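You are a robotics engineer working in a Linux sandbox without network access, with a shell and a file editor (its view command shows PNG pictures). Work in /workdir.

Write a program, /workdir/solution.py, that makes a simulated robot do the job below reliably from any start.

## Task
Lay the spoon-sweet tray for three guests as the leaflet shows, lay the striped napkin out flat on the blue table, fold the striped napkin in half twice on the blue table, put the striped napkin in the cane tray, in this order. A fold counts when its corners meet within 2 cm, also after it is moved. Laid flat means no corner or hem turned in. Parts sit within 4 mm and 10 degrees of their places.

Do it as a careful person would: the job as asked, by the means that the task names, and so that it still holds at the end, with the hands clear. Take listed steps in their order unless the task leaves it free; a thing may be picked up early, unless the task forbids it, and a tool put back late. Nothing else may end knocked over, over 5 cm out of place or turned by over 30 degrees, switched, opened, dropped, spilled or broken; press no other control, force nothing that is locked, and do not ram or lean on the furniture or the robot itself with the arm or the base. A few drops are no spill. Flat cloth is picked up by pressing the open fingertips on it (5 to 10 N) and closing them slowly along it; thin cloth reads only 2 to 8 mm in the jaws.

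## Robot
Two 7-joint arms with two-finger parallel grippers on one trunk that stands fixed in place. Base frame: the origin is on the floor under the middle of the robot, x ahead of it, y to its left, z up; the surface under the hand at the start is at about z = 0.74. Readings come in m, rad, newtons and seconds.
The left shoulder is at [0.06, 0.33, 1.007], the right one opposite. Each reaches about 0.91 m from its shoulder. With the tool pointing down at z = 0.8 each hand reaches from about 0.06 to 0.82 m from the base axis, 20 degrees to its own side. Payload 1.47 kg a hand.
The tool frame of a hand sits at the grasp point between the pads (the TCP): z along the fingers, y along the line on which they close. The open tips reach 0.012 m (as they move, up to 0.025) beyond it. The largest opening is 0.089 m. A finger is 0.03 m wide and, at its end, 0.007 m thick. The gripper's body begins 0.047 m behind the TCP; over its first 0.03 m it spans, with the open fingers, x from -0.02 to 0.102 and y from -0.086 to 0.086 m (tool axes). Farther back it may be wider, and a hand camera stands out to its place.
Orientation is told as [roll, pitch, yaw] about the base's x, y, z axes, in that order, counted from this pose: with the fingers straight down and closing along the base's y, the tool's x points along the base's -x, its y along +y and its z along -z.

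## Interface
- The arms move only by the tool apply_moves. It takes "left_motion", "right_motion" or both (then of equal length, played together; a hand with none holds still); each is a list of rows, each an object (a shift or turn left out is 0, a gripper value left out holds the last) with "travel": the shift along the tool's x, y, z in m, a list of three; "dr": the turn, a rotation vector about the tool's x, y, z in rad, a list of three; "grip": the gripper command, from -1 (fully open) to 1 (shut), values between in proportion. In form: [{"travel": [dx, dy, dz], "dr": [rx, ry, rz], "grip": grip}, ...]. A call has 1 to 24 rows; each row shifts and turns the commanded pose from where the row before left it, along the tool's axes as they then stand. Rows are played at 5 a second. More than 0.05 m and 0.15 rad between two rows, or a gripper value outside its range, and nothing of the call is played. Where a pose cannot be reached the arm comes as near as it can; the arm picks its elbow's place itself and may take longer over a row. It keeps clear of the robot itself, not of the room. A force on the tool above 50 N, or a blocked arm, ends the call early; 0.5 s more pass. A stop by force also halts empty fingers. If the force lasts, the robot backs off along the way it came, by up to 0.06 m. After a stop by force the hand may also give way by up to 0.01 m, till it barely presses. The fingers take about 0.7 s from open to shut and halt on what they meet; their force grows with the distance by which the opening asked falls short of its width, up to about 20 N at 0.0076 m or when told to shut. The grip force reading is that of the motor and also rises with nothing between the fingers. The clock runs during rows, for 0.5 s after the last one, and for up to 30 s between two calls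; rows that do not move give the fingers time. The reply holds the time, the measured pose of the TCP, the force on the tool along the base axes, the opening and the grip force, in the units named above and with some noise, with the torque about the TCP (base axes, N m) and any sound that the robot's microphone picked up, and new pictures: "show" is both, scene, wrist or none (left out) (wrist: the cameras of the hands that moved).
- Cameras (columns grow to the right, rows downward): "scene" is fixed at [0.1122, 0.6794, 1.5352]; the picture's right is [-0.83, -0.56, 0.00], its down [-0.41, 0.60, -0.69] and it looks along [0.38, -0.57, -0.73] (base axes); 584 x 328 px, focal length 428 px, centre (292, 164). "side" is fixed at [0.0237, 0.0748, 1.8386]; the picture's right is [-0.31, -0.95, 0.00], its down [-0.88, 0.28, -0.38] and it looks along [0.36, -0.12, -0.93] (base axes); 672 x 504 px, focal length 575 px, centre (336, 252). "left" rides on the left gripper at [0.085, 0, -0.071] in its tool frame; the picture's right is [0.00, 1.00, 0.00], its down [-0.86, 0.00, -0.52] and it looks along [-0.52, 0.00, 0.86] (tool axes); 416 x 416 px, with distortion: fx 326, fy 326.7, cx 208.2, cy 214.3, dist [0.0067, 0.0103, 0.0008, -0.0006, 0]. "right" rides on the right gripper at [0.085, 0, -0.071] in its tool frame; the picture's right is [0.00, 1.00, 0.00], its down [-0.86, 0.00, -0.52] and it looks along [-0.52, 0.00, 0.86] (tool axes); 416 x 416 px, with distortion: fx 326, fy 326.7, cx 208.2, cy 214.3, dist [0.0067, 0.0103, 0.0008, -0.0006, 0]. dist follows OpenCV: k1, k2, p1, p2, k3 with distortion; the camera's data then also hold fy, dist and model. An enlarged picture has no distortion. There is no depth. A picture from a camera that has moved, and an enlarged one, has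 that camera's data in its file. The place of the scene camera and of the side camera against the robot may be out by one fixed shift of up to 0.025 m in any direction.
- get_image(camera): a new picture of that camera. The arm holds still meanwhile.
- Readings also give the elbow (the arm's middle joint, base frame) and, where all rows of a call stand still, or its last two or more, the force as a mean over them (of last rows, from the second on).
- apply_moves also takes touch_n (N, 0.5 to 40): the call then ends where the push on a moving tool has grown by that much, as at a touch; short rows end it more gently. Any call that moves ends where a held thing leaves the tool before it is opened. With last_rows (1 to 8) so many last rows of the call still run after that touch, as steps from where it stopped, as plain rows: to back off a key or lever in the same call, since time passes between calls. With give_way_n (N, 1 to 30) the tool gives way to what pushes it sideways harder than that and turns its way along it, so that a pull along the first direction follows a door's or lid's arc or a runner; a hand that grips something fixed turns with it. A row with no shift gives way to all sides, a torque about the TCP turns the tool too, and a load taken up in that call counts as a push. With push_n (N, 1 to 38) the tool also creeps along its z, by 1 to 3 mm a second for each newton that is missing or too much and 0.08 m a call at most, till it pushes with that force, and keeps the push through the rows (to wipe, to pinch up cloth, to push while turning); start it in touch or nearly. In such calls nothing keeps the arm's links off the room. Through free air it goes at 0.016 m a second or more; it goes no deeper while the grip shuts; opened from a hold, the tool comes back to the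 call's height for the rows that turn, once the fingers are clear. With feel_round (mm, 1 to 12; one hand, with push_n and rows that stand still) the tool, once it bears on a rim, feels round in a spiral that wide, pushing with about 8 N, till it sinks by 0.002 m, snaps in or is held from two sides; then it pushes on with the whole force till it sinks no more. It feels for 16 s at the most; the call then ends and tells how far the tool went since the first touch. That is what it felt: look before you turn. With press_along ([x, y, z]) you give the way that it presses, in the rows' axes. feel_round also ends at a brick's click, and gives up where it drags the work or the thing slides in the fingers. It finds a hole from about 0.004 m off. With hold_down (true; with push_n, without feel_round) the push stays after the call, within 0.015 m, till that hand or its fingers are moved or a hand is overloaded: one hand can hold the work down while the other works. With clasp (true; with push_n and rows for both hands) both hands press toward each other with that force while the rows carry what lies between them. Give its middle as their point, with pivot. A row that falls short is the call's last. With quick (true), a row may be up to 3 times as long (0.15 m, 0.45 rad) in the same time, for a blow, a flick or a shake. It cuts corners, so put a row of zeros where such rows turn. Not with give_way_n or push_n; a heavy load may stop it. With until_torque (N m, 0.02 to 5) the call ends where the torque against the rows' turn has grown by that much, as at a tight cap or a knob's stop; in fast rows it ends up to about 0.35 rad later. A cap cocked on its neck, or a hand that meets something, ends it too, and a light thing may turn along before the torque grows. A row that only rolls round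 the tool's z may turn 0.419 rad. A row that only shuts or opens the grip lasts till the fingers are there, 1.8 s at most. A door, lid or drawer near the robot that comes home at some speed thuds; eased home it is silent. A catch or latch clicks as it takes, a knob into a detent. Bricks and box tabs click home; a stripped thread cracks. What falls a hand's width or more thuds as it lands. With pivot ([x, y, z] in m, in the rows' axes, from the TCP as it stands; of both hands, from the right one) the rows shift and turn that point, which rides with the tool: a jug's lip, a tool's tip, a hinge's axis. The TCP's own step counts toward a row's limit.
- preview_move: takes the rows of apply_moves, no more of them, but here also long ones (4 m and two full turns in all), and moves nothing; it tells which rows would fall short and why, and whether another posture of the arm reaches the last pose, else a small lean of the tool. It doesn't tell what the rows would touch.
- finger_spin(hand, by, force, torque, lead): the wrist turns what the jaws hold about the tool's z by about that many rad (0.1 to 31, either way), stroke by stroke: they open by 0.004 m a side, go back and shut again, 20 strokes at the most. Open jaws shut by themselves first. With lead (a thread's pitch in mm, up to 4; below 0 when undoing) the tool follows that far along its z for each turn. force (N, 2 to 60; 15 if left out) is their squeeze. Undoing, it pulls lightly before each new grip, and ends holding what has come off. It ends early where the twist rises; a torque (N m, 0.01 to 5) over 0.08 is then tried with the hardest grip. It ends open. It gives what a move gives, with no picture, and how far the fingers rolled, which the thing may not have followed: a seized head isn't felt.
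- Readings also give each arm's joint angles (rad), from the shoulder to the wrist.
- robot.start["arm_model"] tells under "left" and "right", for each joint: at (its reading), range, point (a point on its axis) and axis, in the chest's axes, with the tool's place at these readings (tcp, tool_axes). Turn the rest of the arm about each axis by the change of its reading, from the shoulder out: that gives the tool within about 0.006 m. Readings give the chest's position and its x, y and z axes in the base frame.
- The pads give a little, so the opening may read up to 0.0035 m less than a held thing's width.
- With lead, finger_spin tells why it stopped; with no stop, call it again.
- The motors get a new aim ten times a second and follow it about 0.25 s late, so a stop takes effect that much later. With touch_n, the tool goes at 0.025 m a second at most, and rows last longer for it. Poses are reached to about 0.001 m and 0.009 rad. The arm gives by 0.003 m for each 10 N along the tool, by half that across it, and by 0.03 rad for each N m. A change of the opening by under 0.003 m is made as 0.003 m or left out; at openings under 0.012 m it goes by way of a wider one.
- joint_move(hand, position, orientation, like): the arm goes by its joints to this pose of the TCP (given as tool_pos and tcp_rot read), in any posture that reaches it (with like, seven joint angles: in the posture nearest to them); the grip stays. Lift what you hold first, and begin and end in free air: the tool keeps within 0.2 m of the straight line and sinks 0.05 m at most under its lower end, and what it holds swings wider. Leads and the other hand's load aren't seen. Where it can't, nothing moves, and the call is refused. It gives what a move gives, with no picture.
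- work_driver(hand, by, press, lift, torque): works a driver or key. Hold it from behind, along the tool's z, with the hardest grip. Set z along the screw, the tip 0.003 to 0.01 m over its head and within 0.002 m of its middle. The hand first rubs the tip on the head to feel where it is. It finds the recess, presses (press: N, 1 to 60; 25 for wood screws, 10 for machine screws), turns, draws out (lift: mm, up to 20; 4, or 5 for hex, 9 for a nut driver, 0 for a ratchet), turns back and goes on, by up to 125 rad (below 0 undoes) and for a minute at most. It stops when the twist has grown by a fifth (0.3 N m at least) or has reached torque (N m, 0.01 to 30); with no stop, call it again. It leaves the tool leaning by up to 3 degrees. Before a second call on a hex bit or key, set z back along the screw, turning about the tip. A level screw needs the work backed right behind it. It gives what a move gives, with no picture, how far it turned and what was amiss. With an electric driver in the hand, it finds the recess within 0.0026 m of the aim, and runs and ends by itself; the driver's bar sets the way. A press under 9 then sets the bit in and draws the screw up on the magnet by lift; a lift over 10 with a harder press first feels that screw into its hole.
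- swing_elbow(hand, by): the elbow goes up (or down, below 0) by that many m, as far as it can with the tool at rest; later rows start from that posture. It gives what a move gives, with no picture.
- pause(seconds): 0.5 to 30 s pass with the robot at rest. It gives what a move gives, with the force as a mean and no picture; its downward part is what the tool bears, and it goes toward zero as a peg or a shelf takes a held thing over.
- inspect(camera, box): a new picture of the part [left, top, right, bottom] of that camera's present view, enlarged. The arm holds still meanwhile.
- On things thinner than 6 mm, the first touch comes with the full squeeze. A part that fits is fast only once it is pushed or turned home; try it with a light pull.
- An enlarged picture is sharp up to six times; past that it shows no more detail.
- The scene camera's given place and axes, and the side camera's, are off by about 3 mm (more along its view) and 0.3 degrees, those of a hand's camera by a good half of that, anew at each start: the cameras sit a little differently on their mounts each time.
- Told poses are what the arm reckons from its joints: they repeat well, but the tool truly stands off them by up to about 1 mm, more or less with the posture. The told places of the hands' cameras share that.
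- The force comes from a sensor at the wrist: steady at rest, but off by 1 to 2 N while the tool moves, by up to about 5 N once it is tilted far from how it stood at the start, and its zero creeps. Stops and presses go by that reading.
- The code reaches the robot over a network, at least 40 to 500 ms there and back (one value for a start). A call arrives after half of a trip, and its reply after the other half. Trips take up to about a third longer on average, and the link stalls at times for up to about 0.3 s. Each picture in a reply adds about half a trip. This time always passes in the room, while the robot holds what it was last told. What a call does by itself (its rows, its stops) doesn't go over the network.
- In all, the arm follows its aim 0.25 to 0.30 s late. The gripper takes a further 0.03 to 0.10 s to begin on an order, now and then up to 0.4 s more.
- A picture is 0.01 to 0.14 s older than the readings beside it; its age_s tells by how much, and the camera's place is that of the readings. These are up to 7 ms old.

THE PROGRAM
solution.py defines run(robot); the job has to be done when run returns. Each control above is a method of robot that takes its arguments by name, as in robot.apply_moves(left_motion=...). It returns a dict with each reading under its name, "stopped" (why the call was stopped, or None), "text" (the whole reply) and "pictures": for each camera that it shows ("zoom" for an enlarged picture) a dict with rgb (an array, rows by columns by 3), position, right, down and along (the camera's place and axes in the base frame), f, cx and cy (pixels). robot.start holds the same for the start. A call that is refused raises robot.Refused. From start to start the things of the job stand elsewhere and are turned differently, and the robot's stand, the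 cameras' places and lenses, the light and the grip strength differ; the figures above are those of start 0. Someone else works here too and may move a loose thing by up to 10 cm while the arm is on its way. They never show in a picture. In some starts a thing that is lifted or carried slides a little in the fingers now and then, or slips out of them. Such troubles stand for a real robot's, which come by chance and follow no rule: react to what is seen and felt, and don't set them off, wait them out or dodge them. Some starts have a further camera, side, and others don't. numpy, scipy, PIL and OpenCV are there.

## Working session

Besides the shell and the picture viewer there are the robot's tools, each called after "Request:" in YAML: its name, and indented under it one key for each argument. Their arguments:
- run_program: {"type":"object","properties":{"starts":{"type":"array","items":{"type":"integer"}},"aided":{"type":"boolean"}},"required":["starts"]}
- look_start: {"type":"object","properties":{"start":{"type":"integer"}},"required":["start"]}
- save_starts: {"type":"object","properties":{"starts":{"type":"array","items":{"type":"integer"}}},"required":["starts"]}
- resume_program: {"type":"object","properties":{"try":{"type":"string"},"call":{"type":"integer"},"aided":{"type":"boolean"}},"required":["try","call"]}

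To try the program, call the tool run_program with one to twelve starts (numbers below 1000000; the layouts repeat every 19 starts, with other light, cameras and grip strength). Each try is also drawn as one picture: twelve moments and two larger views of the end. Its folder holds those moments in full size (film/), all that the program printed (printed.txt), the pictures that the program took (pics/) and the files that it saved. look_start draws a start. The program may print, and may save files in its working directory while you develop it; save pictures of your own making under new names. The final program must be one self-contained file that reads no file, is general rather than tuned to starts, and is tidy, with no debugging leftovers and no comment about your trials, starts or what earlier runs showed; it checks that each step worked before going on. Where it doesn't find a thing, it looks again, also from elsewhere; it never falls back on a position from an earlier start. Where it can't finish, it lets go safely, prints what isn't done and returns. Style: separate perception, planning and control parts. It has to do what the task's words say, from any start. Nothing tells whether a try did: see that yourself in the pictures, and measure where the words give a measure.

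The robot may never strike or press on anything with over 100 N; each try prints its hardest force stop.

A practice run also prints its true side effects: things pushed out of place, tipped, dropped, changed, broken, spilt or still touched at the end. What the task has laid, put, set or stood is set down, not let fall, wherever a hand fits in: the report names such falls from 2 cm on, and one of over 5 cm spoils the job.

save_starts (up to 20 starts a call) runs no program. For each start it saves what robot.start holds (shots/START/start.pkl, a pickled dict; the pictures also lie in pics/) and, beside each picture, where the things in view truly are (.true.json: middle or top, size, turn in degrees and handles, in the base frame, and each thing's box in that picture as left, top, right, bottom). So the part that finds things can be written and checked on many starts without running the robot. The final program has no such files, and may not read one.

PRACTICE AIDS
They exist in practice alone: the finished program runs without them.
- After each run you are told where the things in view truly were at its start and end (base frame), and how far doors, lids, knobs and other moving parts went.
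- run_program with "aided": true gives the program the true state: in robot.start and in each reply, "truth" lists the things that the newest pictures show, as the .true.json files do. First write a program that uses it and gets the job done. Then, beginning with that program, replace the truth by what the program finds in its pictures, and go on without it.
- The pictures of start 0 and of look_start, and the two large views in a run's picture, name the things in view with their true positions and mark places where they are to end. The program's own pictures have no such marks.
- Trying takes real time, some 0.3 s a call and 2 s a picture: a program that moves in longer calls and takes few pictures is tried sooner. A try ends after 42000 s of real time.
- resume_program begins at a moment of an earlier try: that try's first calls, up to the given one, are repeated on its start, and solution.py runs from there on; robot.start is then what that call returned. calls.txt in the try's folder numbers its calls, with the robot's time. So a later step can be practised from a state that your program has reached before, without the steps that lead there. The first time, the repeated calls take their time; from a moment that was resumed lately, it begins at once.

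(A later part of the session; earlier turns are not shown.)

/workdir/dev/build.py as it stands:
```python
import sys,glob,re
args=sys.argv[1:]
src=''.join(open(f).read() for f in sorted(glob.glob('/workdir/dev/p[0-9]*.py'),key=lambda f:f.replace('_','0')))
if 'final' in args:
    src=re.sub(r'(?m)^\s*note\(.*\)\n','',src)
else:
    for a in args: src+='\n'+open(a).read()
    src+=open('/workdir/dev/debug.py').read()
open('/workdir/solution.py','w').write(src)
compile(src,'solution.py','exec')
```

```bash
cd /workdir/dev; mkdir -p old/v45; cp p*.py x*.py debug.py build.py old/v45/ 2>/dev/null; wc -l p*.py; cat p6_napkin.py
```

```text
   168 p1_geometry.py
   525 p2_perception.py
   162 p2b_napkin.py
   182 p3_planning.py
   512 p3b_napkin.py
   229 p4_control.py
   355 p5_tray.py
   403 p6_napkin.py
    13 p9_run.py
     7 pk.py
  2556 total


OPT = dict(rounds=110, again=False)


class NapkinFolder:
    """Spreads the napkin, folds it twice and lays it in the cane tray."""

    def __init__(self, bench):
        self.bench, self.arms, self.scene = bench, bench.arms, bench.scene
        self.site = self.pivot = self.basket_home = self.doubted = None
        self.shunned, self.wiped, self.spines = [], [], []
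        self.last_share, self.may_turn, self.stalls, self.nearly_flat, self.vain_wipes = None, True, 0, 0, 0

    def tidy_away(self):
        self.make_room()
        try:
            self.fold_and_stow()
        finally:
            persist("the cane tray is not back in its place", self.slide_basket, self.basket_home)

    def fold_and_stow(self):
        """Goes on from each shape that looks right, and back to spreading from any other."""
        for _ in range(OPT['rounds']):
            cloth, folds = self.view(), len(self.spines)
            try:
                if not cloth.lies_folded(folds, 0.002 * (folds == 0 and self.nearly_flat > 12)):
                    self.spines = []
                    self.flatten(cloth)
                elif folds == 1 and abs(wrap(self.spines[0] - np.pi / 2)) > 0.4:
                    self.turn(cloth, wrap(np.pi / 2 - self.spines[0]), folding_place(self.site))
                elif folds < 2:
                    self.fold(cloth, folds)
                elif OPT['again']:
                    self.nearly_flat = 0
                    self.stow(cloth)
                    note('ALL DONE')
                    self.fetch(stripes_in(self.find_basket(), self.scene))
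                else:
                    return self.stow(cloth)
            except Setback as setback:
                note('SETBACK', setback)
                continue
        raise Trouble("the napkin is not " + ("laid flat and folded", "folded twice", "in the cane tray")[len(self.spines)])

    def make_room(self):
        """Chooses where the napkin is to lie, and slides the cane tray away from there for the time being."""
        bench, scene = self.bench, self.scene
        bench.take_turn("right")
        bench.calibrate("right", scene.basket)
        others = [solid for solid in scene.solids() if solid is not scene.basket]
        self.site, self.basket_home = plan_site(scene.table, others), scene.basket.xy.copy()
        note('SITE', self.site.xy, self.site.yaw)
        self.pivot = plan_pivot(self.site, others)
        aside = scene.basket.xy + plan_shift(scene.basket, self.site, self.pivot, scene.table, others)
        persist("the cane tray is in the napkin's way", self.slide_basket, aside)

    def find_basket(self):
        bench, scene = self.bench, self.scene
        bench.take_turn("right")
        bench.travel("right", overview_pose("right", scene.basket.xy, 0.33), MAX_OPENING)
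        view = bench.look("right")
        if not scene.refresh(view, scene.basket):
            bench.survey()
            raise Setback("the cane tray is not where it was")
        return view

    def slide_basket(self, goal):
        arms, bench = self.arms, self.bench
        for _ in range(3):
            stripes, basket = stripes_in(self.find_basket(), self.scene), self.scene.basket
            shift = goal - basket.xy
            if np.linalg.norm(shift) < 0.012:
                return
            grasp = rim_grasp(basket, shift, [solid for solid in self.scene.solids() if solid is not basket], stripes)
            bench.travel("right", grasp.at_height(0.08), 0.022)
            arms.go("right", grasp.at_height(0.055))
            if arms.go("right", grasp, touch_n=5) == "done":
                arms.set_opening(["right"], 0.0, rows=4)
                note('RIM', arms.opening("right"), shift)
                if arms.opening("right") > 0.003:
                    arms.go("right", arms.pose("right").moved(shift), speed=0.1)
                    basket.xy = basket.xy + arms.pose("right").xy - grasp.xy
                arms.set_opening(["right"], 0.016)
            arms.go("right", arms.pose("right").at_height(0.09))
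        raise Setback("it does not follow the hand")

    def view(self):
        """Looks down on the napkin, from other places again until all of it is in the picture."""
        bench, scene = self.bench, self.scene
        for turn in (0.0, 0.0, 0.7, -0.7, 0.0):
            bench.take_turn("right")
            bench.travel("right", overview_pose("right", scene.napkin, 0.46, turn), MAX_OPENING)
            self.arms.unwind("right")
            cloth = Cloth([bench.look("right")], Grid.around(scene.napkin, 0.3, 0.001), scene)
            if cloth.found:
                scene.napkin = cloth.centre
            else:
                bench.survey()
            if cloth.whole:
                note('CLOTH', cloth, self.arms.robot.n)
                return cloth
        raise Trouble("the napkin is not to be seen in full")

    def touch_down(self, hand):
        """Lowers the fingertips until they touch close over the table."""
        for _ in range(3):
            self.arms.go(hand, self.arms.pose(hand).at_height(0.015), speed=0.02, touch_n=2)
            if self.arms.pose(hand).height < TIP_LENGTH + 0.007:
                break

    def work_jaws(self, shifts, opening, push, rows):
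        """Opens or shuts jaws that press on the table, while the hands shift over it."""
        arms = self.arms
        for hand in shifts:
            self.touch_down(hand)
        ramps = {hand: np.linspace(grip_command(arms.opening(hand)), grip_command(opening), rows + 1)[1:] for hand in shifts}
        steps = {hand: [*(shift @ arms.pose(hand).R[:2, :2] / rows).tolist(), 0.0] for hand, shift in shifts.items()}
        arms.play({hand: [STILL] * int(push / 5 + 1) + [{"grip": float(grip), "travel": steps[hand]} for grip in ramp]
                   for hand, ramp in ramps.items()}, push_n=push)

    def come_over(self, cloth, poses, opening):
        """Brings the hands close over poses on the cloth, if it still lies as it was seen."""
        hands = sorted(poses, reverse=True)
        for hand in hands:
            self.bench.travel(hand, poses[hand].at_height(0.13 if reach_margin(hand, poses[hand]) > 0.02 else 0.075), opening)
        if cloth and not cloth.same_as(self.doubted) and not cloth.agrees_with(self.bench.look(hands[0]), self.scene):
            self.doubted = cloth
            raise Setback("it was moved")
        self.doubted = None
        self.arms.follow({hand: [poses[hand].at_height(0.042)] for hand in hands}, speed=0.12)

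    def pinch_up(self, cloth, carry, thickness=0.0006):
        """Pinches the cloth where a carry begins."""
        arms, hands, style = self.arms, list(carry.pinches), next(iter(carry.pinches.values())).style
        self.come_over(cloth, {hand: carry.start_pose(hand) for hand in hands}, style.opening)
        self.work_jaws({hand: pinch.shift for hand, pinch in carry.pinches.items()}, 0.0, style.push, round(style.opening / 0.005))
        if arms.readings["stopped"]:
            arms.set_opening(hands, 0.0, rows=3, push_n=style.push)
        note('PINCH', *['%s%.1f' % (hand[0], 1000 * arms.opening(hand)) for hand in hands], carry.margin, style)
        if min(arms.opening(hand) for hand in hands) < thickness:
            self.undo_pinches(carry)
            raise Setback("the jaws missed it")

    def undo_pinches(self, carry, wider=0.0):
        """Opens the jaws on the table, so that the cloth between the fingers lies flat again."""
        opening = next(iter(carry.pinches.values())).style.opening
        shifts = {hand: pinch.shift_to_open(hand, self.arms.pose(hand), wider) for hand, pinch in carry.pinches.items()}
        self.work_jaws(shifts, opening + wider, 3, 7)
        self.rise(shifts)

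    def rise(self, hands):
        self.arms.follow({hand: [self.arms.pose(hand).moved(up=0.07)] for hand in hands}, speed=0.15)

    def trace(self, carry, lines, speed=0.15):
        """Takes the hands along lines, also on from where a call ended early."""
        ways = carry.poses(lines)
        lead = next(iter(ways))
        while ways[lead]:
            outcome = self.arms.follow(ways, speed)
            if outcome in ("done", "blocked"):
                break
            note('TRACE', outcome)
            nearest = np.argmin([dist(pose.p, self.arms.pose(lead).p) for pose in ways[lead]])
            ways = {hand: way[max(nearest, 1):] for hand, way in ways.items()}

    def stretch(self, carry):
        """Draws the hands apart until the hem between them is taut, and gives the span at which it just is not."""
        arms = self.arms
        arms.follow(carry.poses(carry.down[:1]), speed=0.012, touch_n=2)
        tips = [arms.pose(hand).p + TIP_LENGTH * arms.pose(hand).R[:, 2] for hand in HANDS]
        taut = (arms.force("right") - arms.force("left")) @ unit(tips[0] - tips[1]) / 2
        note('SPAN', carry.up[-1].span, dist(*tips), taut)
        return dist(*tips) - 0.003 - 0.001 * np.clip(taut, 0, 10)

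    def flatten(self, cloth):
        """Wipes over a flaw in a napkin that is nearly flat, for as long as that helps. A flaw that outlasts
        wiping and spreading is tucked under, so the napkin is turned over. Any other napkin is spread."""
        flaw, solids = cloth.flaw(), self.scene.solids()
        if cloth.share > 0.94 and cloth.has_size(0, slack=0.012) and DEEPEST_FLAWS[0] <= flaw.depth < 0.04:
            self.nearly_flat += 1
            wipe = plan_wipe(flaw, solids)
            if wipe.margin > 0 and all(dist(flaw.xy, old.xy) > 0.04 or flaw.depth < old.depth - 0.0025 for old in self.wiped):
                return self.wipe(cloth, flaw, wipe)
            self.vain_wipes += 1
            flip = self.vain_wipes > (flaw.depth < 0.011) and plan_flip(cloth, flaw, self.site, solids)
            if flip and flip.margin > -0.002:
                return self.flip(cloth, flip)
        self.spread(cloth)

    def flip(self, cloth, carry):
        """Lays the napkin with its free hem upside down, for the next spreading to take it by that hem."""
        note('FLIP', carry.down[-1], carry.margin)
        self.pinch_up(cloth, carry)
        self.trace(carry, carry.up + carry.down)
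        self.undo_pinches(carry)
        self.scene.napkin, self.shunned, self.wiped = self.site.xy, [carry.down[2].end(hand) for hand in HANDS], []
        self.last_share, self.vain_wipes, self.may_turn = 0.4, 0, False

    def wipe(self, cloth, flaw, wipe):
        arms, hand = self.arms, wipe.hand
        note('WIPE', hand, flaw, wipe.margin)
        self.bench.take_turn(hand)
        self.come_over(cloth, {hand: wipe.poses[0]}, WIPE_OPENINGS[0])
        self.touch_down(hand)
        rows = [dict(row_between(a, b), grip=grip_command(opening))
                for a, b, opening in zip(wipe.poses, wipe.poses[1:], WIPE_OPENINGS[1:])]
        arms.play({hand: [STILL] * 4 + rows}, push_n=5)
        self.rise([hand])
        self.wiped.append(flaw)

    def slide(self, cloth, stops):
        """Presses on the napkin and takes it through stops, each a place and the turn up to there."""
        arms, (goal, turn) = self.arms, stops[-1]
        stroke = plan_sliding([(cloth.centre, 0.0), *stops], self.scene.table, self.scene.solids())
        note('TURN', stroke.hand, turn, stroke.margin)
        if stroke.margin < -0.005:
            return
        self.bench.take_turn(stroke.hand)
        self.come_over(cloth, {stroke.hand: stroke.poses[0]}, PRESS_OPENING)
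        self.touch_down(stroke.hand)
        arms.play({stroke.hand: [STILL] * 3}, push_n=4)
        height = arms.pose(stroke.hand).height
        arms.go(stroke.hand, *(pose.at_height(height) for pose in stroke.poses[1:]), speed=0.08, push_n=4)
        self.rise([stroke.hand])
        self.shunned = [goal + turn2(turn) @ (spot - cloth.centre) for spot in self.shunned]
        self.scene.napkin, self.spines = goal, [spine + turn for spine in self.spines]

    def turn(self, cloth, angle, goal):
        self.slide(cloth, [*turning_at(self.pivot, angle), (goal, angle)])

    def spread(self, cloth):
        """Lays the napkin out by two of its tips, or else by one. Where that brings no gain, the pinch is varied."""
        first = self.last_share is None
        self.shunned, self.wiped = self.shunned + [flaw.xy for flaw in self.wiped[-1:]], []
        self.stalls = 0 if first or cloth.share > min(self.last_share + 0.06, 0.85) else self.stalls + 1
        self.last_share = cloth.share
        style, carry = OTHER_STYLES[(self.stalls - 1) % len(OTHER_STYLES)] if self.stalls else PLAIN, None
        if not first and self.stalls % 4 != 3:
            carry, turn = choose_spreading(cloth, self.shunned, style, self.site, self.scene.table, self.scene.solids())
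            turning = turn and (not carry or self.may_turn and cloth.share < 0.94)
            self.may_turn = not turning
            if turning:
                self.turn(cloth, turn, self.site.xy)
                cloth = self.view()
                carry, _ = choose_spreading(cloth, self.shunned, style, self.site, self.scene.table, self.scene.solids())
        if carry:
            self.pinch_up(cloth, carry)
            self.shunned = [carry.down[-1].end(hand) for hand in HANDS]
            self.trace(carry, carry.up, 0.18)
            span = self.stretch(carry)
            self.trace(carry, [replace(line, span=span) for line in carry.down])
        else:
            tip = max(cloth.tips(), key=lambda tip: min(tip.turn, 1.0) + 2 * tip.likeness * (not first) - 8 * dist(tip.xy, (0.2, 0.0)))
            carry = plan_tug(cloth, tip, style, 0.3 if self.stalls > 1 or cloth.share < 0.3 else 0.0, self.site, self.scene.solids())
            note('TUG', tip, carry.down[0], carry.margin)
            self.pinch_up(cloth, carry)
            self.shunned = []
            self.trace(carry, carry.up + carry.down, 0.15)
        self.undo_pinches(carry, WIDER_TO_SPREAD)
        self.scene.napkin = self.site.xy

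    def fold(self, cloth, folds):
        carry = plan_fold(cloth, folds, self.site, self.scene.table, self.scene.solids())
        if carry.margin < -0.008:
            if folds:
                self.turn(cloth, wrap(np.pi / 2 - self.spines[0]), folding_place(self.site))
            else:
                self.turn(cloth, wrap(self.site.yaw - cloth.box().yaw, np.pi / 2), self.site.xy)
            raise Setback("it lay out of reach")
        note('FOLD', carry.up[0], carry.down[-1], carry.margin)
        (self.crease if folds else self.pinch_up)(cloth, carry)
        self.trace(carry, carry.up + carry.down, 0.12)
        self.release(carry)

    def crease(self, cloth, carry):
        """A pinch on the table is sure of both layers only at the first fold's spine. So one hand lifts a ridge
        there, and the other one clamps that ridge at the open side."""
        arms = self.arms
        loose, bound = sorted(HANDS, key=lambda hand: carry.pinches[hand].xy @ heading(self.spines[0]))
        self.bench.take_turn(bound)
        self.pinch_up(cloth, replace(carry, pinches={bound: carry.pinches[bound]}), 0.0012)
        for deeper in (0.0, 0.008, 0.004):
            prop, clamp = plan_ridge(carry, bound, loose, deeper)
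            if deeper:
                arms.set_opening([loose], CLAMP_OPENING, rows=4)
            arms.go(bound, prop, speed=0.05)
            if not deeper:
                self.bench.travel(loose, clamp.at_height(0.125), CLAMP_OPENING)
            arms.go(loose, clamp, speed=0.08)
            arms.set_opening([loose], 0.0, rows=8)
            note('PINCH', *['%s%.1f' % (h[0], 1000 * arms.opening(h)) for h in HANDS], carry.margin, FOLD_STYLES[1], 'CLAMP', loose)
            if FOUR_LAYERS[0] < arms.opening(loose) < FOUR_LAYERS[1]:
                break
        if min(map(arms.opening, HANDS)) < 0.0012:
            arms.set_opening([loose], CLAMP_OPENING)
            self.rise([loose])
            arms.go(bound, carry.start_pose(bound).moved(up=0.006), speed=0.05)
            self.undo_pinches(replace(carry, pinches={bound: carry.pinches[bound]}))
            raise Setback("the jaws missed it")
        span = dist(*(pose.p + 0.012 * pose.R[:, 2] for pose in map(arms.pose, HANDS)))
        carry.up, carry.down = ([replace(line, span=span) for line in lines] for lines in (carry.up, carry.down))

    def release(self, carry):
        """Draws the leaning fingers off the spine of a fold."""
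        arms = self.arms
        arms.set_opening(HANDS, 0.012 + max(map(arms.opening, HANDS)), rows=3)
        arms.follow({hand: [pose.at(pose.p - 0.035 * pose.R[:, 2]), pose.at(pose.p - 0.05 * pose.R[:, 2] + 0.06 * UP)]
                     for hand, pose in zip(HANDS, map(arms.pose, HANDS))}, speed=0.1)
        arms.set_opening(HANDS, 0.04)
        self.spines = [spine + carry.down[-1].yaw - carry.up[0].yaw for spine in self.spines]
        self.spines.append(carry.down[-1].yaw)
        self.scene.napkin = carry.down[-1].middle - 0.05 * heading(self.spines[-1])
        self.shunned, self.wiped, self.last_share, self.vain_wipes = [], [], 1.0, 0

    def stow(self, cloth):
        try:
            self.scoop(self.push_out(cloth))
        except Setback:
            self.pull_back()
            raise
        self.lay_in_basket()
        stripes = stripes_in(self.find_basket(), self.scene)
        note('SNAP stowed', self.arms.robot.n, stripes and (stripes.kind.half, self.scene.basket.inward(stripes.xy)))
        if not lies_stowed(stripes, self.scene.basket):
            self.fetch(stripes)
            raise Setback("it does not lie folded in the cane tray")

    def push_out(self, cloth):
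        """Slides the folded napkin until its open corner juts out, and gives the point of the table's edge under that."""
        table, stops = self.scene.table, way_out(self.scene.table)
        ahead, edge = heading(SCOOP_YAW), scooping_place(table)
        for _ in range(4):
            diagonal = cloth.diagonal(self.spines[0] + wrap(self.spines[1] - self.spines[0]) / 2)
            box, turn = cloth.box(), wrap(SCOOP_YAW - diagonal)
            corner = box.xy - np.hypot(*box.kind.half) * heading(diagonal)
            if dist(box.xy, stops[-1]) > 0.2:
                self.slide(cloth, [(xy, turn) for xy in stops if xy[1] < box.xy[1] or xy is stops[-1]])
            else:
                seen = edge - (edge_error(cloth.view, table, edge), 0.0)
                overhang = (seen[0] - corner[0]) / ahead[0]
                note('OVERHANG', overhang, seen, corner, turn)
                if abs(overhang - OVERHANG) < 0.006 and abs(turn) < 0.2 and dist(corner + overhang * ahead, edge) < 0.025:
                    return corner + overhang * ahead
                self.slide(cloth, [(seen + (np.hypot(*box.kind.half) - OVERHANG) * ahead + cloth.centre - box.xy, turn)])
            cloth = self.view()
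            if not SHORTEST_SIDES[2, 0] / 2 < min(cloth.box().kind.half) <= max(cloth.box().kind.half) < LONGEST_SIDES[2, 1] / 2:
                break
        raise Setback("it does not lie ready at the table's edge")

    def pull_back(self):
        """Slides the napkin from the table's edge back to where it was folded."""
        cloth, stops = self.view(), way_out(self.scene.table)
        if cloth.centre[1] < stops[0][1] - 0.05:
            self.slide(cloth, [(xy, 0.0) for xy in (*(stop for stop in stops[1::-1] if stop[1] > cloth.centre[1]), folding_place(self.site))])

    def scoop(self, edge):
        """Takes the four layers by their faces at the open corner, so that the corners stay together."""
        arms, way = self.arms, plan_scoop(edge)
        poses = [scoop_pose(point, SCOOP_YAW, SCOOP_LEAN, SCOOP_OPENING) for point in way]
        self.bench.travel("right", poses[0], SCOOP_OPENING)
        arms.go("right", *poses[1:3], speed=0.08)
        arms.go("right", *poses[3:], speed=0.03)
        self.work_upper_finger(0.0, 9)
        note('SCOOP %.1f' % (1000 * arms.opening("right")))
        if arms.opening("right") < 0.0015:
            self.let_go_of_corner()
            raise Setback("the jaws missed its corner")
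        arms.go("right", *plan_hoisting(way[-1], HANGING_DIAGONAL), speed=0.1)

    def work_upper_finger(self, opening, rows):
        """Opens or shuts the right hand's leaning jaws with the lower fingertip staying where it is."""
        arms = self.arms
        openings = np.linspace(arms.opening("right"), opening, rows + 1)
        tips = np.array([(0.0, width / 2, tip_length(width)) for width in openings])
        arms.play({"right": [{"travel": (before - after).tolist(), "grip": grip_command(width)}
                             for before, after, width in zip(tips, tips[1:], openings[1:])] + [STILL] * 2})

    def let_go_of_corner(self):
        self.work_upper_finger(0.018, 3)
        pose = self.arms.pose("right")
        self.arms.go("right", *(pose.moved(-back * unit(pose.lean), up) for back, up in ((0.022, 0.012), (0.05, 0.03), (0.06, 0.08))), speed=0.06)

    def lay_in_basket(self):
        arms, scene = self.arms, self.scene
        yaw = bearing(scene.basket.xy - SHOULDER["right"][:2]) + 1.3
        arms.go("right", viewing_pose(lifted(scene.basket.xy, 0), 0.38, yaw, CAMERA_PITCH), speed=0.12)
        pose = arms.pose("right")
        hanging = Thing(Kind("napkin", (0.1, 0.025), 0.0, HANGING_DIAGONAL + 0.03), pose.xy, pose.yaw, pose.height - HANGING_DIAGONAL - 0.03)
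        scene.refresh(self.bench.look("right"), scene.basket, [hanging], least_shift=0.004)
        stroke = plan_stowing(HANGING_DIAGONAL, scene.basket, [solid for solid in scene.solids() if solid is not scene.basket])
        note('STOW', stroke.poses[-1], stroke.margin)
        arms.go("right", stroke.poses[0].at_height(max(stroke.poses[0].height, pose.height)), *stroke.poses, speed=0.1)
        self.let_go_of_corner()

    def fetch(self, stripes):
        """Takes the napkin back to its site, if it lies on the cane tray."""
        self.spines = []
        if stripes:
            carry = plan_fetching(stripes, self.scene.basket, self.site, self.scene.solids())
            self.pinch_up(None, carry)
            self.trace(carry, carry.up + carry.down)
            self.undo_pinches(carry)
```

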